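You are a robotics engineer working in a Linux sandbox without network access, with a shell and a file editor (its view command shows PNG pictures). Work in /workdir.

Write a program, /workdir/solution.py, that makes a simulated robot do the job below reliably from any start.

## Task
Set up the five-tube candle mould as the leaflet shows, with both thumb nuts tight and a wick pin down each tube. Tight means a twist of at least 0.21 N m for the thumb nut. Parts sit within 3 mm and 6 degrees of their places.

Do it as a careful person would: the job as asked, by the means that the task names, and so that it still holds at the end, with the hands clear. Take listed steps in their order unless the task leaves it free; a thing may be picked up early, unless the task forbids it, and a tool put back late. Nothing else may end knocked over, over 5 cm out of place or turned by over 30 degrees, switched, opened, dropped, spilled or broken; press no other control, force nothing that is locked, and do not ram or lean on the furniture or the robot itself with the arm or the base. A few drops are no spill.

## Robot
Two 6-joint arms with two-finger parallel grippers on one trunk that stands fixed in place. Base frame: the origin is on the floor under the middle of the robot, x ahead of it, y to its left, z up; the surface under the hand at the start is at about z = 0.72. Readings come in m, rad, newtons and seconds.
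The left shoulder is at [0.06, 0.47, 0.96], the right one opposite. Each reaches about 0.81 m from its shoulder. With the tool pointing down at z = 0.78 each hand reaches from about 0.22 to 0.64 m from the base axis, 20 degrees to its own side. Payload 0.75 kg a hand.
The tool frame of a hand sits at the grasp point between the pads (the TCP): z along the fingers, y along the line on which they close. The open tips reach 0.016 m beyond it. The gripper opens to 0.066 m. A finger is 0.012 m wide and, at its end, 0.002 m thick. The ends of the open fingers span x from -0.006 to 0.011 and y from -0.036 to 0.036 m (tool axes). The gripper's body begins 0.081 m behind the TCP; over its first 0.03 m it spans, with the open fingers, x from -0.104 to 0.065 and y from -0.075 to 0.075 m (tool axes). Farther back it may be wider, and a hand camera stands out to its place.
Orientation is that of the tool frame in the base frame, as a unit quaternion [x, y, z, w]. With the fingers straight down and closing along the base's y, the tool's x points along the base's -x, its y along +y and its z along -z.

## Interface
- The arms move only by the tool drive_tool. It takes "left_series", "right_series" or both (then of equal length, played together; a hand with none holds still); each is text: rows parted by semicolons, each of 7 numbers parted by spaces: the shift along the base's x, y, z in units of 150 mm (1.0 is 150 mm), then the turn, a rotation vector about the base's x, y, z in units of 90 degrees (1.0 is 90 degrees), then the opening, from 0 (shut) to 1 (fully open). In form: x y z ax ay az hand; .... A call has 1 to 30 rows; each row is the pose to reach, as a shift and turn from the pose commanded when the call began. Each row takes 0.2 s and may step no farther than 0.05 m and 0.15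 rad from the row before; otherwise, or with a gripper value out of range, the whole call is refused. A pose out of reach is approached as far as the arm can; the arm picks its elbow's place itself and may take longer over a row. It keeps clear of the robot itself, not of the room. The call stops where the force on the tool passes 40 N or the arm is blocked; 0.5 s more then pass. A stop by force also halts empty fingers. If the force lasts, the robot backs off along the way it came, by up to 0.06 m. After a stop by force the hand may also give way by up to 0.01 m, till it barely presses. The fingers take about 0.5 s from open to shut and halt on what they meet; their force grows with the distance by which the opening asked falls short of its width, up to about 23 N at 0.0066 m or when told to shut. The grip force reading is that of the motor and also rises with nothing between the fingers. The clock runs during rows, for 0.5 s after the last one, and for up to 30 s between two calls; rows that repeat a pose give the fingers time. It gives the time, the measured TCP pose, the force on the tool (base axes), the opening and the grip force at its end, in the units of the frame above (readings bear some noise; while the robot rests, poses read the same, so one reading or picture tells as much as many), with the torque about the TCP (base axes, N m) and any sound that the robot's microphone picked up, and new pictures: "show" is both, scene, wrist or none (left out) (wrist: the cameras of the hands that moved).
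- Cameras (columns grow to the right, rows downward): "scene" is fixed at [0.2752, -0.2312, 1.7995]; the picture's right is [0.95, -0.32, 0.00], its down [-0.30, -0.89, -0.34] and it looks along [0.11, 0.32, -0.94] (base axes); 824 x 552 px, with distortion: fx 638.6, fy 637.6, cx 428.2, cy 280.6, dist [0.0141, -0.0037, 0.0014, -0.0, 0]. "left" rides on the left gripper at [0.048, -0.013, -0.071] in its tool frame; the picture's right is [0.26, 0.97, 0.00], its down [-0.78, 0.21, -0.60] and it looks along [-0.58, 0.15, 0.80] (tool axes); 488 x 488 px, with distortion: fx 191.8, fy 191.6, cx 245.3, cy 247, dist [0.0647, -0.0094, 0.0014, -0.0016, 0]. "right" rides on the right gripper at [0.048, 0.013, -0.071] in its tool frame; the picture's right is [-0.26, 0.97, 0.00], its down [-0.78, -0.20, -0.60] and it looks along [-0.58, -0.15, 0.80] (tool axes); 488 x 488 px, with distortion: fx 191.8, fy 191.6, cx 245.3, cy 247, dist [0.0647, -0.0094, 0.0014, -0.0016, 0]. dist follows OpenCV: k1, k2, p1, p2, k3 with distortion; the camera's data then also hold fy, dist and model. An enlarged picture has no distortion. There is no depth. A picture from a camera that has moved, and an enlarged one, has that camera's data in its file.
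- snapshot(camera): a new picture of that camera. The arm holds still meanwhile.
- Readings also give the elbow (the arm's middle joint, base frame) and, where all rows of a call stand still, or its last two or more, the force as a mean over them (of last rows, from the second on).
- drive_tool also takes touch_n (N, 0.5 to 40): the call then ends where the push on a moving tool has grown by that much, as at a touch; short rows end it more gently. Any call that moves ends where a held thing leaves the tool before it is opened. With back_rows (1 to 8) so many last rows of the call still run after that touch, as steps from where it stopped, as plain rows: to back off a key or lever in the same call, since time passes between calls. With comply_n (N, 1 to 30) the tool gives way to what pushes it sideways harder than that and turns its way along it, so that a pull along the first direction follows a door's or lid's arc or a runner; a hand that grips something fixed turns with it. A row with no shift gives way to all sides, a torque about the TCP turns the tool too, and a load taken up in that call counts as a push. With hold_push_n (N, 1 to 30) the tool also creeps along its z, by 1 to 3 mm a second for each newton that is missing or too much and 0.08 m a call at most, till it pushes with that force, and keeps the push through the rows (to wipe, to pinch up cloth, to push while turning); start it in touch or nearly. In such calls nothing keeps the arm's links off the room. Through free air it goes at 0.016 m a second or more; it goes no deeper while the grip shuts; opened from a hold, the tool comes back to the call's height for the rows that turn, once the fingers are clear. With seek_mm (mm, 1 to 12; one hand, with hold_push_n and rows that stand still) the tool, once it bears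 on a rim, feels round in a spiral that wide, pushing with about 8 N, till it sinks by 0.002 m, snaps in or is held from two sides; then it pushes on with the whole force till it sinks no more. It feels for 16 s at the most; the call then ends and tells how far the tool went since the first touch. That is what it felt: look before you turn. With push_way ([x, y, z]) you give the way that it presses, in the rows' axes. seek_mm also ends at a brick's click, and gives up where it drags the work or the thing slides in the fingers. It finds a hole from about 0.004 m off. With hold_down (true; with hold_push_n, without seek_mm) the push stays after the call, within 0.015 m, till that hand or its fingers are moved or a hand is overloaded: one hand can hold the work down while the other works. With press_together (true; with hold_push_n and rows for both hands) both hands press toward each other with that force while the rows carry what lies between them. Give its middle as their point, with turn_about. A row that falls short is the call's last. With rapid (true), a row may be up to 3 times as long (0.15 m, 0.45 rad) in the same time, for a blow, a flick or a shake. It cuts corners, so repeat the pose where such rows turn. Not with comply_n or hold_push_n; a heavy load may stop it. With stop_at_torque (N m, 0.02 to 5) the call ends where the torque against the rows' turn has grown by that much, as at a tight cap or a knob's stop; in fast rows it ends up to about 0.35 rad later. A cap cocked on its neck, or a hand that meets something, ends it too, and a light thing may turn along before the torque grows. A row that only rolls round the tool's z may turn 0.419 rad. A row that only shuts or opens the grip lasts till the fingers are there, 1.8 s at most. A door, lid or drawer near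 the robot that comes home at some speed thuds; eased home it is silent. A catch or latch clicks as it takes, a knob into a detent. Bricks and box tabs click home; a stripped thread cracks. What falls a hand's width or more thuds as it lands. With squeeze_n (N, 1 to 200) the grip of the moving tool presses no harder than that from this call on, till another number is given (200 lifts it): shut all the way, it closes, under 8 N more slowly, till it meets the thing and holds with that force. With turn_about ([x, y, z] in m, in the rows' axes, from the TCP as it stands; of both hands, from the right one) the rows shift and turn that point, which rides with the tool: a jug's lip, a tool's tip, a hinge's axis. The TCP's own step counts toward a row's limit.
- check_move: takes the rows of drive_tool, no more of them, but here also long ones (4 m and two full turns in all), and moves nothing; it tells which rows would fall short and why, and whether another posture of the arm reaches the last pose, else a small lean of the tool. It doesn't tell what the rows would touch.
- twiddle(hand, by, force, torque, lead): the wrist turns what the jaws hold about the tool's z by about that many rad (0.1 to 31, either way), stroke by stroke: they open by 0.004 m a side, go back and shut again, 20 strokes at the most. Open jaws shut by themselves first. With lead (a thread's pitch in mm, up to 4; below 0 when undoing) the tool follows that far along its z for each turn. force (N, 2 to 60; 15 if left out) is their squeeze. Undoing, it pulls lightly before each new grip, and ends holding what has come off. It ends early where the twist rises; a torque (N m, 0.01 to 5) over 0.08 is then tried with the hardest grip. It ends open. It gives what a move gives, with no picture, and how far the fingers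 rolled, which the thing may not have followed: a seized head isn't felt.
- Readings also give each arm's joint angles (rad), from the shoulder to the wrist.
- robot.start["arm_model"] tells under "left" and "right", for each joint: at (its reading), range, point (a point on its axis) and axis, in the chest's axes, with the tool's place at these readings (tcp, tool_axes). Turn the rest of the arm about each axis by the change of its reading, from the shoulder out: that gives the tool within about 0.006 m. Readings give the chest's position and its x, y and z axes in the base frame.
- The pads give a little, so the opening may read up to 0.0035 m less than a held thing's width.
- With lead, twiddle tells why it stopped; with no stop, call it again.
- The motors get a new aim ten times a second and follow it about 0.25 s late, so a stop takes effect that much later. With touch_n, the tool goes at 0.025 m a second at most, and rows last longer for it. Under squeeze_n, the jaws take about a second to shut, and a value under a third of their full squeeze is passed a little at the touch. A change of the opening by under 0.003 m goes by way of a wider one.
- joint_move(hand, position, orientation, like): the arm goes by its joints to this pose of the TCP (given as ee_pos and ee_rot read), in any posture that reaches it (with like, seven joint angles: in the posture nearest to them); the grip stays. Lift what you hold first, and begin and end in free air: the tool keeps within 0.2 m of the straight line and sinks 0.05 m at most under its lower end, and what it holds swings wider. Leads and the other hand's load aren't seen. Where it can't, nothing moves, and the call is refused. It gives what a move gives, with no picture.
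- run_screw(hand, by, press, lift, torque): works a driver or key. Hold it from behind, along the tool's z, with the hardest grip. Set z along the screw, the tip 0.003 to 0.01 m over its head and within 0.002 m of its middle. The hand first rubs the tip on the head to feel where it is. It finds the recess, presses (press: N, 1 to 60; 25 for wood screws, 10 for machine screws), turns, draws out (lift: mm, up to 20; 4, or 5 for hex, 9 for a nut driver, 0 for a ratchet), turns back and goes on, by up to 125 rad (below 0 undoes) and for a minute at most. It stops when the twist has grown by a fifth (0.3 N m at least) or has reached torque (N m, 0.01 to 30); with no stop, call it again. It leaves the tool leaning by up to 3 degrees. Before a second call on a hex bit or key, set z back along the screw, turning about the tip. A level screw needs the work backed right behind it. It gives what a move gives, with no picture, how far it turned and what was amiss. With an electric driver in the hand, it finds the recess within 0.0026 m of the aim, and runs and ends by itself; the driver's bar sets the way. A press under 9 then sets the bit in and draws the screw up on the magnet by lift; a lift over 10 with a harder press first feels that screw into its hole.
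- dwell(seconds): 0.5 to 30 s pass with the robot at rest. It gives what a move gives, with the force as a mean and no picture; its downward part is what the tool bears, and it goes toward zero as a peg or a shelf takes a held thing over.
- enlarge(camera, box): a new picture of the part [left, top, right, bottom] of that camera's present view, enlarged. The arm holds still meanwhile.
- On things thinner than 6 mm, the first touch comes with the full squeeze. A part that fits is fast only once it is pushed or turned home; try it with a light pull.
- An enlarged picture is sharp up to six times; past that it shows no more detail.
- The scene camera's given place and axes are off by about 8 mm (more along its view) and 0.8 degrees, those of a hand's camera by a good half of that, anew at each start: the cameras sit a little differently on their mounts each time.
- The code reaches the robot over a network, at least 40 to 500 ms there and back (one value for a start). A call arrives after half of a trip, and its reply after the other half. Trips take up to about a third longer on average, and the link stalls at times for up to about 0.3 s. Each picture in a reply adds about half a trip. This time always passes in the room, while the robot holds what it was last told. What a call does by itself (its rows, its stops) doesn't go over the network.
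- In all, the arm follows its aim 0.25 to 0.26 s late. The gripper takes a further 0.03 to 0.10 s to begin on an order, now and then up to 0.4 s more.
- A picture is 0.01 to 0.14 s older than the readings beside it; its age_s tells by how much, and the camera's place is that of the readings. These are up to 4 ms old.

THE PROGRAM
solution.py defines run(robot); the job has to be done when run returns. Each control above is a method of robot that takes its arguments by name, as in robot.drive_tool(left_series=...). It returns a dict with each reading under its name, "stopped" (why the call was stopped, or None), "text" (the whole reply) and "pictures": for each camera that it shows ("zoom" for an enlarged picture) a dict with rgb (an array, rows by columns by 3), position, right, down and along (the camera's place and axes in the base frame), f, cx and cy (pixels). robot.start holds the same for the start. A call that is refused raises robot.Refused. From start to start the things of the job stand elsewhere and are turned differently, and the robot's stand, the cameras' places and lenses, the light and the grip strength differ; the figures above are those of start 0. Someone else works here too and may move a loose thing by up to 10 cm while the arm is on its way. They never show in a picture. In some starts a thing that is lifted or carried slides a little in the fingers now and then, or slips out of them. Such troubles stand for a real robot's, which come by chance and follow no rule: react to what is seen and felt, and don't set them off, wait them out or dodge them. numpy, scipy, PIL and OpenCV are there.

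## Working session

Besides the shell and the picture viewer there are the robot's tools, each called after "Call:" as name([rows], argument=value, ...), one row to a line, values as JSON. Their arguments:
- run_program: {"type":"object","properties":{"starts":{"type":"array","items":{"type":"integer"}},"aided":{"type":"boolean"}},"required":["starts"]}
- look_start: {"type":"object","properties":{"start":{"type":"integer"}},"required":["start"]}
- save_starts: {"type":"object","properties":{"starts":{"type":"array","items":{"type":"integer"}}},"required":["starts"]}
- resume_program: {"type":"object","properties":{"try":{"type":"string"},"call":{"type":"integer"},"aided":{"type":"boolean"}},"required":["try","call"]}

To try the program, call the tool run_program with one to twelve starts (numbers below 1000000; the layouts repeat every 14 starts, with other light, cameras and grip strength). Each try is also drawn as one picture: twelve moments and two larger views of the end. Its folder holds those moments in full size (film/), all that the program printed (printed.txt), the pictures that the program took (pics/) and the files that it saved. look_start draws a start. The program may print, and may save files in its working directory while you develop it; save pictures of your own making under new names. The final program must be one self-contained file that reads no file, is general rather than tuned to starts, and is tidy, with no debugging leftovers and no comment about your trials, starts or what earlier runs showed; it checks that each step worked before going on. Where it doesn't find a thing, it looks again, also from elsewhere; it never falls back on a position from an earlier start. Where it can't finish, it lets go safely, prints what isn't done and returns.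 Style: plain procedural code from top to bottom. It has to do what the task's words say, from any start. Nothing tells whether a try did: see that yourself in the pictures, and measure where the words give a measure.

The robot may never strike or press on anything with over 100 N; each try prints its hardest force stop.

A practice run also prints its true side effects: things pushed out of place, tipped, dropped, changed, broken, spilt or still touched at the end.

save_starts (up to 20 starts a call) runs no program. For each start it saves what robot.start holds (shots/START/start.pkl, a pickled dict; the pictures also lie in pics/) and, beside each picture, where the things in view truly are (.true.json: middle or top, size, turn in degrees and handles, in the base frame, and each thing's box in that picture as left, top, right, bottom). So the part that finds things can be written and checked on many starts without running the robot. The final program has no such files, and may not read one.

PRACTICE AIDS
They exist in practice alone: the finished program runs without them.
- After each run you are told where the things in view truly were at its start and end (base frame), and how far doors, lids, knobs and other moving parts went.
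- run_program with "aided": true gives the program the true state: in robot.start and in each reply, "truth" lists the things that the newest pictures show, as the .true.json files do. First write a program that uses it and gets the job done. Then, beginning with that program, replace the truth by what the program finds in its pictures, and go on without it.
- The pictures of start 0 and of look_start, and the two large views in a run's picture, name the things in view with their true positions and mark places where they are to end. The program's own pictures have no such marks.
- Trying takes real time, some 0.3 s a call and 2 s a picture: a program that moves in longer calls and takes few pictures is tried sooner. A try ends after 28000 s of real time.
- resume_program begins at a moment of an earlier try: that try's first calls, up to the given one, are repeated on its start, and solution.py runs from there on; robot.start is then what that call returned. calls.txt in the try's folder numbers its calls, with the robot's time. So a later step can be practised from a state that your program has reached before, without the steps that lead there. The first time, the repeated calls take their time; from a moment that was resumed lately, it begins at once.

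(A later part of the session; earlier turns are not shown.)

```bash
cd /workdir; cat src/50_find.py src/60_calibrate.py
```

```text
# ---------------------------------------------------------------- finding things on the table

COUNT = {"base": 1, "trough": 1, "bar": 1, "rack": 1, "block": 1, "cup": 4, "seal": 5, "nut": 2, "tube": 5, "pin": 5}

# Range of hue (degrees) and of saturation by which a kind of thing is known.
COLOURS = {"base": (170, 300, 0.0, 0.6), "trough": (80, 175, 0.07, 1), "bar": (255, 335, 0.05, 1),
           "rack": (10, 70, 0.0, 1), "block": (10, 70, 0.0, 1), "cup": (0, 45, 0.0, 1), "seal": (335, 375, 0.4, 1),
           "pin": (195, 250, 0.2, 1), "nut": (34, 75, 0.0, 1), "tube": (0, 360, 0.0, 0.3)}

# The ways a thing can rest, upright first: its pose over a point of the table, the height of its clearest
# edges and, where it has fallen over, how far along and how high over that point it can be picked up.
LYING, ON_SIDE, UPSIDE_DOWN = turn("y", 90 * DEG), turn("x", 90 * DEG), turn("x", 180 * DEG)
RESTS = {kind: [(np.eye(4), height, [])] for kind, height in (
    ("base", 16), ("trough", 22), ("bar", 22), ("rack", 20), ("block", 50), ("cup", 35), ("seal", 30), ("nut", 14),
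    ("tube", 80))}
RESTS["pin"] = [(shift(z=4), 126, []), (shift(-62, 0, 1) @ turn("y", 87 * DEG), 8, [(x, 6) for x in (-20, -5, 10, 25)])]
RESTS["tube"] += [(shift(-40, 0, 12) @ LYING, 12, [(-32, 12), (-20, 12)])]
RESTS["seal"] += [(shift(-14, 0, 13) @ LYING, 13, [(-10, 13)]), (shift(z=30) @ UPSIDE_DOWN, 29, [(0, 27)])]
RESTS["nut"] += [(shift(-9, 0, 13.8) @ LYING, 14, [(0, 14)]), (shift(z=14) @ UPSIDE_DOWN, 12, [(0, 8)])]
RESTS["trough"] += [(shift(z=22) @ UPSIDE_DOWN, 21, [(x, 15) for x in (-45, -20, 20, 45)])]
RESTS["bar"] += [(shift(0, 18, 9) @ ON_SIDE, 15, [(x, z) for x in range(-80, 81, 20) for z in (9, 14)]),
                 (shift(z=22) @ UPSIDE_DOWN, 8, [(x, 7) for x in range(-80, 81, 20)])]


def colour_mask(rgb, kind):
    low, high, pale, strong = COLOURS[kind]
    hue, saturation, value = cv2.split(cv2.cvtColor(rgb.astype("f4") / 255, cv2.COLOR_RGB2HSV))
    tinted = ((hue - low) % 360 <= high - low) & (saturation >= pale) & (saturation <= strong) & (value > 0.02)
    washed_out = (value > 0.93) & (saturation < 0.1) & (kind in ("bar", "nut", "rack", "block"))
    return tinted | washed_out | (value < 0.6) & (saturation < 0.1) & (value > 0.02) & (kind == "base")


def top_view(pic, z, step):
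    """The picture laid onto a level plane (rows along x, columns along y), and the points of its pixels."""
    (x0, y0), (x1, y1) = pic.get("area", ((130, -600), (880, 680)))
    x, y = np.meshgrid(np.arange(x0, x1, step), np.arange(y0, y1, step), indexing="ij")
    points = np.dstack([x, y, np.full(x.shape, z)])
    pixel = norm(points[len(x) // 2].mean(0) - pic["pose"][:3, 3]) / pic["f"]
    smooth = cv2.GaussianBlur(pic["rgb"], (0, 0), max(0.3, 0.35 * step / pixel))
    return cv2.remap(smooth, project(pic, points).astype("f4"), None, cv2.INTER_LINEAR), points


def template(kind, T, eye, step):
    """Kernels for the edge directions and the coloured area of a thing, as seen on the level plane through the origin."""
    form, local_eye = SHAPES[kind], apply(inv(T), eye)
    flatten = np.vstack([np.eye(2), -eye[:2] / eye[2]])
    edges = outline(form, local_eye)
    if lean_of(T) > 1:
        edges = edges[~hidden(edges[:, :3], local_eye, form["solids"], -0.15)]
        edges = edges[np.unique(apply(T, edges[:, :3]) @ flatten // 2, axis=0, return_index=True)[1]]
    else:
        edges = edges[np.abs(apply(T, edges[:, :3])[:, 2] - 4.25) < 9.75]
    cells = (apply(T, edges[:, :3]) @ flatten / step).round().astype("i4")
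    half = np.abs(cells).max() + 1
    cells += half
    angles = 2 * np.arctan2(*(edges[:, 3:] @ T[:3, :3].T @ flatten).T[::-1])
    kernel = np.zeros((3, 2 * half + 1, 2 * half + 1), "f4")
    np.add.at(kernel[0], tuple(cells.T), np.cos(angles) / len(cells))
    np.add.at(kernel[1], tuple(cells.T), -np.sin(angles) / len(cells))
    coloured = edges[:, 2] > (100 if kind == "pin" else -1)
    cv2.fillConvexPoly(kernel[2], cv2.convexHull(cells[coloured, ::-1].copy()), 1)
    return kernel


def candidates(pic, kind, known, n, way=0):
    """The n likeliest poses of a thing that rests in the given way, by edges that no known thing explains."""
    rest, height, _ = RESTS[kind][way]
    z, lying = WORLD["table"] + height, abs(rest[2, 2]) < 0.5
    step = 2.5 if COUNT[kind] == 1 else 1.5 if lying else 1.0
    view, points = top_view(pic, z, step)
    field = edge_directions(view, 0.7)
    for thing in known:
        edges = visible_edges(pic, SHAPES[thing["kind"]], thing["pose"])
        ends = np.stack([apply(thing["pose"], edges[:, :3] + s * edges[:, 3:]) for s in (-2, 2)], 1)
        cells = (onto_plane(pic, project(pic, ends), z) - points[0, 0])[..., 1::-1] / step
        cv2.polylines(field, list(cells.round().astype("i4")), False, (0, 0), 2)
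    eye = pic["pose"][:3, 3] - points.mean((0, 1)) if way else np.array([0.01, 0.01, 1000.0])
    if lying or kind in ("rack", "block"):
        yaws = np.arange(0, 360, 4)
    else:
        yaws = np.arange(0, 180, 2) if COUNT[kind] == 1 else [0]
    colour = colour_mask(view, kind).astype("f4")
    best, best_yaw = np.full(colour.shape, -1, "f4"), np.zeros(colour.shape)
    for yaw in np.multiply(yaws, DEG):
        kernel = template(kind, shift(z=-height) @ turn("z", yaw) @ rest, eye, step)
        share = cv2.filter2D(colour, -1, kernel[2] / kernel[2].sum())
        votes = sum(cv2.filter2D(field[..., i], -1, kernel[i]) for i in (0, 1)) * np.minimum(0.3 + 1.4 * share, 1)
        best_yaw[votes > best] = yaw
        best = np.maximum(best, votes)
    on_table = (points[..., 0] > STAND_EDGE[0] - 12) & (points[..., 0] < LEAFLET_X + (0 if way else 140))
    peaks = np.argwhere((best == maximum_filter(best, 15)) & (best > 0.25) & on_table)
    peaks = sorted(map(tuple, peaks), key=lambda p: -best[p])[:n]
    return [shift(*points[p][:2], WORLD["table"]) @ turn("z", best_yaw[p]) @ rest for p in peaks]


def of_kind(kind):
    return [t for t in THINGS if t["kind"] == kind]


def loose(kind=None):
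    return [t for t in THINGS if t["slot"] is None and kind in (None, t["kind"])]


def forget(thing):
    THINGS[:] = besides(thing)
    WORLD["lost"].append(thing)


def besides(thing):
    return [t for t in THINGS if t is not thing]


def base_pose():
    return of_kind("base")[0]["pose"]


def mould_shape():
    return merged([(t["kind"], t["seat"]) for t in THINGS if t["slot"] is not None])


def set_base(pose):
    for thing in THINGS:
        if thing["slot"] is not None:
            thing["pose"] = pose @ thing["seat"]


def middle_of(kind, pose):
    points = points_of(kind, pose)
    return (points.min(0) + points.max(0)) / 2


def impossible(kind, pose):
    """Whether a thing at this pose would reach into a known one, be a drawing in the leaflet, or a pin on its tip."""
    if kind in PARTS and pose[0, 3] > LEAFLET_X + 70 and abs(pose[1, 3]) < 260:
        return True
    if kind == "pin":
        return lean_of(pose) < 0.5 and any(norm((t["pose"] - pose)[:2, 3]) > 75 for t in of_kind("block"))
    points = points_of(kind, pose)
    points = np.vstack([points, (points + points.mean(0)) / 2])
    for other in THINGS:
        if lean_of(pose) > 1 or {kind, other["kind"]} not in ({"tube", "rack"}, {"block", "pin"}):
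            local = apply(inv(other["pose"]), points + 3 * UP)
            if any(((local @ s[:, :3].T + s[:, 3]).max(1) < -2).sum() > 3 for s in SHAPES[other["kind"]]["solids"]):
                return True
    return False


def rest_doubt(thing, across, up, pitch=2.0):
    """How far the pose of a resting thing may be off; pitch is for the length of a fallen one."""
    kind = thing["kind"]
    rest, height, _ = RESTS[kind][thing["rest"]]
    spin = 8 if kind == "nut" else 1.5
    if thing["rest"]:
        roll = 0.3 if COUNT[kind] > 1 and abs(rest[2, 2]) < 0.5 else 2.0
        return spread(across, across, 2.5 * up, roll, pitch, spin + 0.5, inv(rest))
    lean = 2.0 if kind == "pin" else 0.4
    return spread(across, across, up, lean, lean, spin, shift(z=height * 0.85))


def seat_fit(pic, kind, slot, others):
    """The best fit of a part in its seat or on its way down there."""
    doubt = spread(1, 1, 1.5, 1.5, 1.5, 8 if kind == "nut" else 0.5, shift(z=PARTS[kind]["hold"]))
    heights = np.arange(0, min(PARTS[kind]["depth"] + THREAD, 40), 4)
    return max((fit([pic], SHAPES[kind], shift(z=height) @ slot_pose(kind, slot), doubt, others, 12) for height in heights),
               key=lambda found: found["score"])


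def search(pic, kind, thorough):
    """Where things of a kind may be that aren't known yet, best first; a thorough search also tries fallen and seated ones."""
    hits = []
    for way in range(len(RESTS[kind]) if thorough else 1):
        for pose in candidates(pic, kind, THINGS, 4 if thorough else COUNT[kind] + 7, way):
            thing = {"kind": kind, "pose": pose, "rest": way, "slot": None}
            found = fit([pic], SHAPES[kind], pose, rest_doubt(thing, 2, 1 if way else 2.5), THINGS, 8)
            if way and kind in ("pin", "bar", "trough") and found["score"] < 0.6:
                leaning = fit([pic], SHAPES[kind], pose, rest_doubt(thing, 9, 9, 12), THINGS, 100)
                found = leaning if leaning["score"] > found["score"] + 0.1 else found
            if not impossible(kind, found["pose"]):
                hits.append(dict(thing, **found))
    for slot in open_slots(kind) if thorough else ():
        hits.append(dict(seat_fit(pic, kind, slot, THINGS), kind=kind, rest=0, slot=None))
    hits = [hit for hit in hits if hit["count"] > (0.12 if hit["rest"] else 0.25) * len(SHAPES[kind]["edges"])]
    return sorted(hits, key=lambda hit: -hit["score"])


def least_score(thing):
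    """The score from which a fit shows that a thing is there; lying down, the bright parts mirror the table."""
    return 0.38 if thing["rest"] and thing["kind"] in ("pin", "tube") else 0.48


def in_plain_view(pic, thing):
    form, pose = SHAPES[thing["kind"]], thing["pose"]
    return (in_frame(pic, project(pic, points_of(thing["kind"], pose))).all()
            and len(visible_edges(pic, form, pose, besides(thing))) > 0.4 * len(form["edges"]))


def take_stock(pic):
    """Check the loose things that the picture should show, and search it for those that are missing.

    A part that has been lost may have fallen over, so only a hand's camera is trusted to find it again.
    """
    for thing in loose():
        if in_plain_view(pic, thing) and all(ARM[hand]["held"] is not thing for hand in HANDS):
            found = fit([pic], SHAPES[thing["kind"]], thing["pose"], rest_doubt(thing, 2.5, 1.5), besides(thing), 8)
            thing["pose"] = found["pose"]
            if found["score"] < least_score(thing) - 0.15 * ("tool" in pic):
                forget(thing)
    for kind, count in COUNT.items():
        close = "tool" in pic and kind in PARTS
        if len(of_kind(kind)) < count and (close or not any(t["kind"] == kind in PARTS for t in WORLD["lost"])):
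            for hit in search(pic, kind, close):
                apart = [norm(middle_of(kind, hit["pose"]) - middle_of(kind, t["pose"])) for t in of_kind(kind)]
                if hit["score"] > least_score(hit) and len(apart) < count and min(apart, default=99) > 20:
                    THINGS.append(hit)


def find_mould(pic):
    form, pose = mould_shape(), base_pose()
    doubt = spread(4, 4, 0.3, 0.05, 0.05, 1.5)
    fits = [fit([pic], form, pose, doubt, loose())]
    if fits[0]["score"] < 0.4:
        for T in candidates(pic, "base", loose(), 4):
            fits.append(fit([pic], form, T @ turn("z", np.pi * round(yaw_of(inv(T) @ pose) / np.pi)), doubt, loose()))
    found = max(fits, key=lambda f: f["score"])
    if found["score"] >= 0.4:
        set_base(upright(found["pose"]))


def table_points():
    x, y = np.meshgrid(np.arange(190, 780, 15), np.arange(-480, 570, 15))
    return np.c_[x.ravel(), y.ravel(), np.full(x.size, WORLD["table"] + 20)]


def overview():
    for hand in HANDS:
        park(hand)
        if ARM[hand]["held"]:
            ARM[hand]["held"]["pose"] = tool_pose(hand) @ ARM[hand]["held"]["in_hand"]
    WORLD["overview"] = mosaic("scene", table_points(), 3)
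    return WORLD["overview"]


def nearest_hand(pose):
    return min(HANDS, key=lambda hand: norm(pose[:2, 3] - ARM[hand]["shoulder"][:2]))


def hover(hand, place):
    """Bring the hand's camera high over a place on the table."""
    outward = np.arctan2(*(place[:2] - ARM[hand]["shoulder"][:2])[::-1])
    tools = shift(*place[:2], WORLD["table"]) @ turn("z", outward) @ turn("y", np.arange(0, -60, -5) * DEG) @ DOWN
    tools = raised(tools @ shift(40, 0, -270), FULL_GAP)
    park(HANDS[hand == "left"])
    rise(hand)
    ARM[hand]["gap"] = FULL_GAP
    travel(hand, tools[np.minimum(joint_room(hand, inverse(hand, tools)), 0.1).argmax()])


def look_closer(place, reach=170):
    """Take stock of the table round a place with the camera of the nearer hand."""
    hand = nearest_hand(shift(*place))
    hover(hand, place)
    take_stock(dict(look_at(hand, place, reach), area=(place[:2] - 1.5 * reach, place[:2] + 1.5 * reach)))


def missing():
    return [kind for kind in PARTS if len(of_kind(kind)) < COUNT[kind]]


def survey():
    """Find out how things stand; what the scene camera misses or only suspects is sought with the hands' cameras."""
    pic = overview()
    find_mould(pic)
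    take_stock(pic)
    if any(ARM[hand]["held"] for hand in HANDS):
        return
    suspects = [hit for kind in missing() for hit in search(pic, kind, True)[:3] if hit["score"] > 0.25]
    mistaken = [middle_of(t["kind"], t["pose"]) for t in WORLD["lost"] if t["rest"]]
    suspects.sort(key=lambda hit: sum(norm(middle_of(hit["kind"], hit["pose"]) - place) < 40 for place in mistaken))
    suspects += [t for t in WORLD["lost"] if t["kind"] in missing()][-2:] + of_kind("base")
    places = [(middle_of(t["kind"], t["pose"]), 45 + np.ptp(SHAPES[t["kind"]]["edges"], axis=0).max() / 2) for t in suspects]
    grid = [np.array([x, y, WORLD["table"]]) for x in (300, 470, 640) for y in (-380, -130, 130, 380)]
    for place, reach in places + [(p, 170) for p in sorted(grid, key=lambda p: norm(p - places[0][0]))]:
        if missing():
            look_closer(place, reach)


# ---------------------------------------------------------------- calibrating on the mould base
# The unknowns are the base's place and turn, and for each arm six joint offsets and the camera's seat.

ARM_SPREAD = np.r_[np.array([1.2, 0.5, 0.8, 3, 0.8, 3]) * DEG, 5, 5, 5, np.full(3, 0.35 * DEG)]


def calibration_views(hand, base, n):
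    """Joint angles, well above the table, from which the hand's camera sees the base in the most varied ways."""
    q = np.random.default_rng(0).uniform(JOINT_LOW + 0.1, JOINT_HIGH - 0.1, (150000, 6))
    tool = forward(hand, q)
    seen = (inv(tool @ ARM[hand]["mount"]) @ base @ [0, 0, 30, 1])[:, :3]
    height = lowest(tool, FULL_GAP)
    usable = ((height > CLEAR_HEIGHT + 25) & (height < 300) & (tool[:, 0, 3] > 210) & (tool[:, 0, 3] < 580)
              & (np.abs(tool[:, 1, 3]) < 480) & (tool[:, 2, 2] < -0.72)
              & (np.abs(seen[:, 0]) < 0.4 * seen[:, 2]) & (np.abs(seen[:, 1] + 0.35 * seen[:, 2]) < 0.22 * seen[:, 2]))
    chosen = np.flatnonzero(usable)[:400]
    gains = []
    for i in chosen:
        J = adjoint(inv(base) @ tool[i]) @ np.c_[jacobian(hand, q[i]), np.eye(6)] * ARM_SPREAD
        J = np.c_[J, np.eye(6)[:, [0, 1, 2, 5]] * [10, 10, 10, 0.02]] * np.array([1, 1, 1, 150, 150, 150])[:, None]
        gains.append(J.T @ J * (800 / norm(seen[i])) ** 2)
    known, views = np.eye(16), []
    for _ in range(min(n, len(gains))):
        best = np.linalg.slogdet(known + gains)[1].argmax()
        known = known + gains[best]
        gains[best] = gains[best] * 0
        views.append(q[chosen[best]])
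    return sorted(views, key=lambda view: view[5])


def solve_calibration(sightings, base):
    """Set the arms' calibration from sightings of the base and the fingertips, and give the base's pose."""
    scale = np.r_[15, 15, 8, 2 * DEG, ARM_SPREAD, ARM_SPREAD]
    terms = []
    for hand, what, pic, found in sightings:
        in_camera = inv(pic["pose"]) @ found["pose"]
        cov = inv(found["info"] + 1e-6 * np.eye(6)) + spread(0.25, 0.25, 0.25, 0.06, 0.06, 0.06, inv(in_camera))
        terms.append((hand, what, pic["read"], in_camera, inv(np.linalg.cholesky(cov))))

    def adopt(x):
        x = x * scale
        for hand, part in zip(HANDS, (x[4:16], x[16:])):
            ARM[hand].update(offset=part[:6], remount=to_pose(part[6:]))
        return base @ shift(*x[:3]) @ turn("z", x[3])

    def misfit(x):
        pose, rows = adopt(x), [x]
        for hand, what, read, in_camera, weight in terms:
            arm = ARM[hand]
            camera = inv(pose) @ hand_camera(hand, read) if what == "base" else arm["mount"] @ arm["remount"]
            miss = weight @ to_vector(camera @ in_camera)
            rows.append(miss / (1 + miss @ miss / 40) ** 0.25)
        return np.concatenate(rows)

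    return adopt(least_squares(misfit, np.zeros(len(scale)), method="lm", ftol=1e-4).x)


def calibrate():
    """Find the base, then learn from views of it where the hands and the three cameras truly are."""
    pic = overview()
    guesses = candidates(pic, "base", [], 4)
    fits = [fit([pic], SHAPES["base"], T, spread(5, 5, 12, 1, 1, 1.5)) for T in guesses]
    if not fits or max(f["score"] for f in fits) < 0.45:
        raise Trouble("the mould base is not in sight")
    best = np.argmax([f["score"] for f in fits])
    first = base = guesses[best]
    sightings = []
    for hand in HANDS:
        ARM[hand]["gap"], good = 50.0, 0
        for q in calibration_views(hand, base, 7):
            travel(hand, forward(hand, q))
            pic = look_at(hand, points_of("base", base), 40 if good < 2 else 20)
            doubt = spread(10, 10, 10, 3, 3, 3, inv(base) @ pic["pose"]) * (1 if good < 2 else 0.4)
            found = fit([pic], SHAPES["base"], base, doubt, draws=60)
            if found["score"] > 0.42:
                sightings.append((hand, "base", pic, found))
                good += 1
            if sum(s[:2] == (hand, "tips") for s in sightings) < 3:
                tips = fingertips(finger_gap(hand))
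                pic = dict(look_at(hand, apply(tool_pose(hand), tips["edges"][:, :3]), 5), screens=[])
                found = fit([pic], tips, pic["tool"], spread(5, 5, 5, 0.4, 0.4, 0.4), draws=40)
                if found["score"] > 0.55:
                    sightings.append((hand, "tips", pic, found))
            base = solve_calibration(sightings, first)
        park(hand)
        if good < 4:
            raise Trouble("the %s hand's camera can't make out the mould base" % hand)
    pic = look_at("scene", points_of("base", base), 40)
    found = fit([pic], SHAPES["base"], base, spread(12, 12, 12, 1, 1, 1), draws=60)
    before, after = (onto_plane(pic, project(pic, points_of("base", f["pose"])), base[2, 3]) for f in (fits[best], found))
    if np.median(norm(after - before, axis=1)) > 2:
        raise Trouble("the mould base has been moved")
    WORLD["table"] = base[2, 3]
    WORLD["scene"] = base @ inv(found["pose"]) @ WORLD["scene"]
    THINGS.append({"kind": "base", "pose": base, "slot": 0, "seat": np.eye(4)})
```

```bash
cd /workdir; cat src/70_plan.py
```

```text
# ---------------------------------------------------------------- planning how to take and set a part
# For each part: where along the base it goes and at what height, how far it slides into its seat and how
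# well it must be lined up for that, its width between the fingers, and the height at which the pads take it.

PARTS = {
    "seal": {"slots": SOCKETS, "seat": 10, "depth": 7, "play": 0.5, "width": 26, "hold": 15.5},
    "tube": {"slots": SOCKETS, "seat": 28, "depth": 12, "play": 0.5, "width": 24, "hold": 62},
    "trough": {"slots": (0,), "seat": 102.6, "depth": 45.5, "play": 0.7, "width": 48, "hold": 11},
    "bar": {"slots": (0,), "seat": 112.6, "depth": 35.5, "play": 0.7, "width": 18, "hold": 17},
    "nut": {"slots": POSTS, "seat": 134.6, "depth": 5.5, "play": 0.5, "width": 27.5, "hold": 9.5},
    "pin": {"slots": SOCKETS, "seat": 28.6, "depth": 106, "play": 0.9, "width": 13, "hold": 114},
}
THREAD, PITCH, TIGHT = 8.0, 1.25, 0.21
PAD = np.array([3.0, 0.0, 10.0])
TAKE_ROOM, LEAVE_ROOM = 14, 7


def slot_pose(kind, slot):
    return base_pose() @ shift(slot, 0, PARTS[kind]["seat"])


def grasps(kind):
    """Tool poses in the part's frame that take it, and how awkward each is. A pin's tip has to stay in view."""
    if COUNT[kind] == 1:
        rolls = range(-32, 33, 8) if kind == "bar" else range(-12, 13, 4)
        ways = [(x, 0, tilt, roll) for x in range(-80, 81, 20) for tilt in range(-42, 43, 7) for roll in rolls]
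    else:
        tilts = range(-48, 7, 3) if kind == "pin" else range(-56, 57, 4)
        ways = [(0, higher, tilt, 0) for tilt in tilts for higher in ((0, 9) if kind in ("seal", "tube") else (0,))]
    x, higher, tilt, roll = np.array(ways, float).T
    height = PARTS[kind]["hold"] + higher + np.abs(tilt) / 30 + np.abs(roll) / 4 * (kind == "trough")
    poses = shift(x, 0, height) @ turn("x", roll * DEG) @ turn("y", tilt * DEG) @ DOWN @ shift(*-PAD)
    return poses, (x / (18 if kind == "bar" else 12)) ** 2 + higher + (tilt / 20) ** 2 + np.abs(roll) / 4


def spins(kind):
    return turn("z", np.arange(0, 360, 180 if COUNT[kind] == 1 else 10) * DEG)


def clearance(hand, tool, gap, things):
    """The gap between the hand or forearm at each tool pose and the things on the table."""
    pieces = hand_pieces(gap)
    solids, corners = [hull(piece) for piece in pieces], np.vstack(pieces)
    points = np.vstack([points_of(t["kind"], t["pose"]) for t in things])
    points = points[np.unique(points // 3, axis=0, return_index=True)[1]]
    points = points[points[:, 2] > WORLD["table"] + 5]
    tall = points[points[:, 2] > WORLD["table"] + 100]
    elbows, wrists, _ = links(hand, inverse(hand, tool))
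    gaps = []
    for T, elbow, wrist in zip(tool, elbows[:, :3, 3], wrists[:, :3, 3]):
        local = apply(inv(T), points)
        local = local[(np.abs(local - [-19, 0, -92]) < [105, 95, 128]).all(1)]
        gap = min((local @ s[:, :3].T + s[:, 3]).max(1).min(initial=20) for s in solids)
        along = np.clip((tall - wrist) @ (elbow - wrist) / norm(elbow - wrist) ** 2, 0, 1)
        forearm = norm(tall - wrist - np.outer(along, elbow - wrist), axis=1).min() - 45
        body = apply(T, corners[corners[:, 2] < -65]) - [0, 0, WORLD["table"]]
        leaflet = (max(LEAFLET_X, T[0, 3] + 20) + 0.7 * body[:, 2] - body[:, 0]).min()
        stand = (apply(T, corners)[:, ::2] - STAND_EDGE).max(1).min()
        gaps.append(min(gap, forearm, leaflet, stand, (body[:, 2].min() - 12) / 3))
    return np.array(gaps)


def pose_costs(hand, tool, kind, grasp, room, things, spare=1.0):
    """How bad each tool pose is for reach and clearance; infinite where it leaves less than spare mm.

    After repeated setbacks the costs are stirred, so that another way gets tried.
    """
    gap = PARTS[kind]["width"] + room
    high = raised(tool, gap, () if grasp is None else points_of(kind, inv(grasp)))
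    q, q_high = inverse(hand, tool), inverse(hand, shift(z=10) @ high)
    reach = np.minimum(joint_room(hand, q), joint_room(hand, q_high))
    usable = (reach > 0.03 * spare) & (np.abs(q - q_high).max(1) < 1.5) & (lowest(tool, gap) > spare)
    costs = np.full(len(tool), np.inf)
    if usable.any():
        free = clearance(hand, tool[usable], gap, things)
        if np.abs(tool[:, 2, 1]).max() > 0.1:
            free = np.minimum(free, clearance(hand, (shift(*22 * way_out(tool).T) @ tool)[usable], gap, things))
        cramped = np.maximum(9 - free, 0) ** 2 / 6 + 8 * np.maximum(0.25 - reach[usable], 0)
        costs[usable] = np.where(free > spare, cramped + 0.1 * np.abs(q[usable][:, [3, 5]]).sum(1), np.inf)
    return costs + max(WORLD["setbacks"] - 1, 0) * WORLD["random"].uniform(0, 2, len(costs))


def plan(kind, source, target, things):
    """The best way for one hand to carry a part from one pose to another among these things."""
    best = {"cost": np.inf}
    poses, awkward = grasps(kind)
    for i in np.argsort(awkward):
        for hand in HANDS:
            if awkward[i] < best["cost"]:
                take, leave = source @ spins(kind) @ poses[i], target @ spins(kind) @ poses[i]
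                if (joint_room(hand, inverse(hand, leave)) > 0).any():
                    taking = pose_costs(hand, take, kind, poses[i], TAKE_ROOM, things)
                    if awkward[i] + taking.min() < best["cost"]:
                        leaving = pose_costs(hand, shift(z=3) @ leave, kind, poses[i], LEAVE_ROOM, things)
                        cost = awkward[i] + taking.min() + leaving.min()
                        if cost < best["cost"]:
                            best = {"cost": cost, "hand": hand, "take": take[taking.argmin()]}
    return best


def leave_pose(hand, target):
    """The best tool pose that sets the held part at the target, as it now lies in the fingers, or None."""
    thing = ARM[hand]["held"]
    grasp = inv(thing["in_hand"])
    tools = target @ spins(thing["kind"]) @ grasp
    costs = pose_costs(hand, shift(z=3) @ tools, thing["kind"], grasp, LEAVE_ROOM, besides(thing), -1.5)
    return tools[costs.argmin()] if costs.min() < np.inf else None


def plan_strokes(slot):
    """The hand, its grasp, and the angles from and to which it can best turn a nut on its post."""
    best = (-np.inf,)
    for hand in HANDS:
        for grasp, awkward in zip(*grasps("nut")):
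            grasp = shift(z=0.5) @ grasp @ shift(x=PAD[0])
            tools = slot_pose("nut", slot) @ spins("nut") @ grasp
            usable = pose_costs(hand, shift(z=4) @ tools, "nut", grasp, TAKE_ROOM, [t for t in THINGS if t["kind"] != "nut"]) < np.inf
            q = inverse(hand, tools)
            onward = usable & np.roll(usable, -1) & (np.abs(np.roll(q, -1, 0) - q).max(1) < 0.45)
            for first in np.flatnonzero(onward):
                steps = min(np.roll(onward, -first).argmin(), 28)
                if steps / (1 + awkward / 4) > best[0]:
                    best = (steps / (1 + awkward / 4), hand, grasp, (first + steps) * 10 * DEG, first * 10 * DEG)
    if len(best) == 1:
        raise Trouble("no hand can turn the nut")
    return best[1:]


def free_spots(thing, hands, n):
    """Poses on bare table, well clear of other things, that the given hands reach most easily."""
    kind, step = thing["kind"], 5.0
    view, points = top_view(WORLD["overview"], WORLD["table"], step)
    inside = (points[..., 0] > 205) & (points[..., 0] < 630) & (np.abs(points[..., 1] - 40) < 460)
    tint = np.diff(np.log(view + 4.0), axis=2)
    bare = inside & (norm(tint - np.median(tint[inside], 0), axis=2) < 0.2) & (view.max(2) > 15)
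    low, tall = bare.astype("u1"), np.ones(bare.shape, "u1")
    for other in besides(thing):
        corners = points_of(other["kind"], other["pose"])
        cells = cv2.convexHull(((corners - points[0, 0])[:, 1::-1] / step).round().astype("i4"))
        cv2.fillConvexPoly(tall if corners[:, 2].max() > WORLD["table"] + 60 else low, cells, 0)
    low, tall = (cv2.distanceTransform(mask, cv2.DIST_L2, 5) * step for mask in (low, tall))
    far = sum(np.maximum(np.abs(norm(points[..., :2] - ARM[hand]["shoulder"][:2], axis=2) - 410) - 110, 0) for hand in hands)
    spots = []
    for yaw in np.arange(0, 180, 15 if COUNT[kind] == 1 else 180) * DEG:
        footprint = np.zeros((61, 61), "u1")
        cells = (points_of(kind, turn("z", yaw))[:, 1::-1] / step + 30).round().astype("i4")
        cv2.fillConvexPoly(footprint, cv2.convexHull(cells), 1)
        to_low, to_tall = cv2.erode(low, footprint), cv2.erode(tall, footprint)
        merit = np.minimum(to_low, 45) + np.minimum(to_tall, 60) + np.minimum(tall, 115) - far / 2
        merit = np.where(np.minimum(to_low, to_tall) >= 20, merit - norm(points - thing["pose"][:3, 3], axis=2) / 50, -1e3)
        for cell in map(tuple, np.argwhere((merit == maximum_filter(merit, 9)) & (merit > -1e3))):
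            spots.append((merit[cell], shift(*points[cell]) @ turn("z", yaw)))
    return [pose for _, pose in sorted(spots, key=lambda spot: -spot[0])[:n]]


def open_slots(kind):
    taken = [t["slot"] for t in of_kind(kind)]
    return sorted((s for s in PARTS[kind]["slots"] if s not in taken), key=lambda s: slot_pose(kind, s)[1, 3])


def halts_for(thing, hands):
    """Places, each with its slot, where a part can be left for a while. A pin can only stand in a hole of the bar."""
    if thing["kind"] == "pin":
        return [(slot_pose("pin", slot), slot) for slot in open_slots("pin")]
    return [(spot, None) for spot in free_spots(thing, hands, 8)]


def plan_halt(thing, target, later=()):
    """The best way to set a part down so that it can be taken from there to the target."""
    kind, best = thing["kind"], {"cost": np.inf}
    for spot, slot in halts_for(thing, {nearest_hand(thing["pose"]), nearest_hand(target)}):
        onward = plan(kind, spot, target, besides(thing) + list(later))["cost"]
        if onward < best["cost"]:
            first = plan(kind, thing["pose"], spot, besides(thing))
            if first["cost"] + onward < best["cost"]:
                best = dict(first, cost=first["cost"] + onward, spot=spot, slot=slot)
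    return best


def in_the_way(thing):
    """The loose parts without which a hand would get at this one."""
    kind, pose = thing["kind"], thing["pose"]
    kept, movable, blocking = [], [], []
    for other in sorted(besides(thing), key=lambda t: -norm((t["pose"] - pose)[:2, 3])):
        near = norm(points_of(other["kind"], other["pose"]) - pose[:3, 3], axis=1).min() < 230
        (movable if near and other["slot"] is None and other["kind"] in PARTS else kept).append(other)
    if plan(kind, pose, pose, kept)["cost"] < np.inf:
        for other in movable:
            (kept if plan(kind, pose, pose, kept + [other])["cost"] < np.inf else blocking).append(other)
    return blocking


def plan_drag(nut):
    """A pin, the way to take it, and the tool poses in which it hooks the nut and draws it to where a hand gets at it."""
    crowd = np.vstack([points_of(t["kind"], t["pose"]) for t in besides(nut)])[:, :2]
    for length in (60, 90, 120, 160):
        best = (np.inf,)
        for angle in np.arange(0, 360, 15) * DEG:
            steps = np.linspace(0, length, 8)
            path = shift(steps * np.cos(angle), steps * np.sin(angle)) @ upright(nut["pose"])
            if norm(crowd - path[1:, None, :2, 3], axis=2).min() < 22 or path[-1, 0, 3] > max(path[0, 0, 3] + 20, 640):
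                continue
            onward = plan("nut", path[-1], path[-1], besides(nut))["cost"]
            for pin in loose("pin") if onward < min(best[0], 16) else ():
                way = plan("pin", pin["pose"], path[0], besides(pin))
                if way["cost"] < np.inf:
                    grasp = inv(pin["pose"]) @ way["take"]
                    tools = shift(z=3) @ path[:, None] @ spins("pin") @ grasp
                    costs = np.max([pose_costs(way["hand"], row, "pin", grasp, 0, besides(pin)) for row in tools], 0)
                    if onward + way["cost"] + costs.min() < best[0]:
                        best = (onward + way["cost"] + costs.min(), pin, way, tools[[0, -1], costs.argmin()])
        if len(best) > 1:
            return best[1:]
    raise Trouble("no hand gets at the nut")


def fallen_grasps(thing):
    """The ways to pick up a fallen part: hand, tool pose in the part's frame and cost."""
    kind, gap = thing["kind"], PARTS[thing["kind"]]["width"] + TAKE_ROOM
    rest, _, holds = RESTS[kind][thing["rest"]]
    yaws = range(0, 360, 30 if COUNT[kind] > 1 and rest[2, 2] < -0.5 else 180)
    x, z, yaw, roll, tilt = np.array([(*hold, yaw, roll, tilt) for hold in holds for yaw in yaws
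                                      for roll in range(-32, 33, 8) for tilt in range(-48, 49, 8)], float).T
    tools = thing["pose"] @ inv(rest) @ shift(x, 0, z) @ turn("z", yaw * DEG)
    tools = tools @ turn("x", roll * DEG) @ turn("y", tilt * DEG) @ DOWN @ shift(*-PAD)
    lift = np.maximum(1.1 - lowest(tools, gap), 0)
    usable = lift < 4.5
    tools, awkward = (shift(z=lift) @ tools)[usable], (lift + np.abs(roll) / 3 + (x / 45) ** 2)[usable]
    return [(hand, inv(thing["pose"]) @ tool, cost) for hand in HANDS for tool, cost in
            zip(tools, awkward + pose_costs(hand, tools, kind, None, TAKE_ROOM, besides(thing))) if cost < np.inf]


def hands_apart(first, second, gap):
    """The least gap between two hands at these tool poses while either backs off."""
    pieces = [np.array(piece) for piece in hand_pieces(gap)]
    points = np.vstack([np.linspace(piece[:, None], piece[None], 12).reshape(-1, 3) for piece in pieces])
    points = points[np.unique(points // 2, axis=0, return_index=True)[1]]
    poses = [inv(first @ shift(z=-a)) @ second @ shift(z=-b) for a, b in ((0, 0), (0, 20), (0, 45), (20, 0), (45, 0))]
    points = np.vstack([apply(T, points) for T in poses + [inv(poses[0])]])
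    return min((points @ s[:, :3].T + s[:, 3]).max(1).min() for s in map(hull, pieces))


def stand_off(hand, tool):
    return shift(y=-130 * SIDE[hand]) @ tool


def meeting_poses(kind, left, right):
    """Poses in the air in which the hands may hold a part with these two grasps, and the joints' room in each."""
    up = -(left + right)[:3, 2]
    ahead = np.cross(((left - right) @ [0, 0, -200, 1])[:3], up)
    between = shift(*(left + right)[:3, 3] / 2)
    between[:3, :3] = np.transpose([axis / norm(axis) for axis in (ahead, np.cross(up, ahead), up)])
    x, y, z, yaw, pitch, roll = WORLD["random"].uniform((260, -80, 200, -1, -0.9, -0.4), (520, 80, 440, 1, 0.3, 0.4), (1500, 6)).T
    poses = shift(x, y, WORLD["table"] + z) @ turn("z", yaw) @ turn("y", pitch) @ turn("x", roll) @ inv(between)
    room = np.ones(len(poses))
    for hand, grasp in zip(HANDS, (left, right)):
        tools = np.array([poses @ grasp, poses @ grasp @ shift(z=-50)])
        q = inverse(hand, np.concatenate([tools, stand_off(hand, tools)]))
        fine = (np.ptp(q, axis=0).max(1) < 1) & (lowest(tools, FULL_GAP, points_of(kind, inv(grasp))).min(0) > CLEAR_HEIGHT)
        room = np.minimum(room, np.where(fine, joint_room(hand, q).min(0), -1))
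    return poses, room


def plan_pass(thing):
    """How one hand picks up a fallen part, and where and how the other takes it over to set it upright."""
    kind, best = thing["kind"], {"cost": np.inf}
    givings, (poses, awkward) = fallen_grasps(thing), grasps(kind)
    halts, leavings = {hand: halts_for(thing, {hand, nearest_hand(base_pose())}) for hand in HANDS}, {}
    if not givings:
        return best
    odds = np.exp(-np.array([cost for _, _, cost in givings]) / 3), np.exp(-awkward / 3)
    for i, j in zip(*(WORLD["random"].choice(len(p), 600, p=p / p.sum()) for p in odds)):
        giver, given, cost = givings[i]
        taker, taken = HANDS[giver == "left"], WORLD["random"].choice(spins(kind)) @ poses[j]
        cost += awkward[j]
        if cost < best["cost"] and -0.65 < given[:3, 2] @ taken[:3, 2] < 0.6:
            if (taker, j) not in leavings:
                leavings[taker, j] = [pose_costs(taker, shift(z=3) @ spot @ spins(kind) @ poses[j], kind, poses[j], LEAVE_ROOM,
                                                 besides(thing)).min() for spot, _ in halts[taker]] + [np.inf]
            apart = hands_apart(given, taken, PARTS[kind]["width"] + TAKE_ROOM)
            cost += min(leavings[taker, j]) + max(22 - apart, 0) / 2
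            if cost < best["cost"] and apart > 3:
                meetings, room = meeting_poses(kind, *((given, taken) if giver == "left" else (taken, given)))
                cost += 25 * max(0.3 - room.max(), 0)
                if cost < best["cost"] and room.max() > 0.05:
                    spot, slot = halts[taker][np.argmin(leavings[taker, j])]
                    best = {"cost": cost, "giver": giver, "given": given, "hand": taker, "taken": taken,
                            "meeting": meetings[room.argmax()], "spot": spot, "slot": slot}
    return best
```

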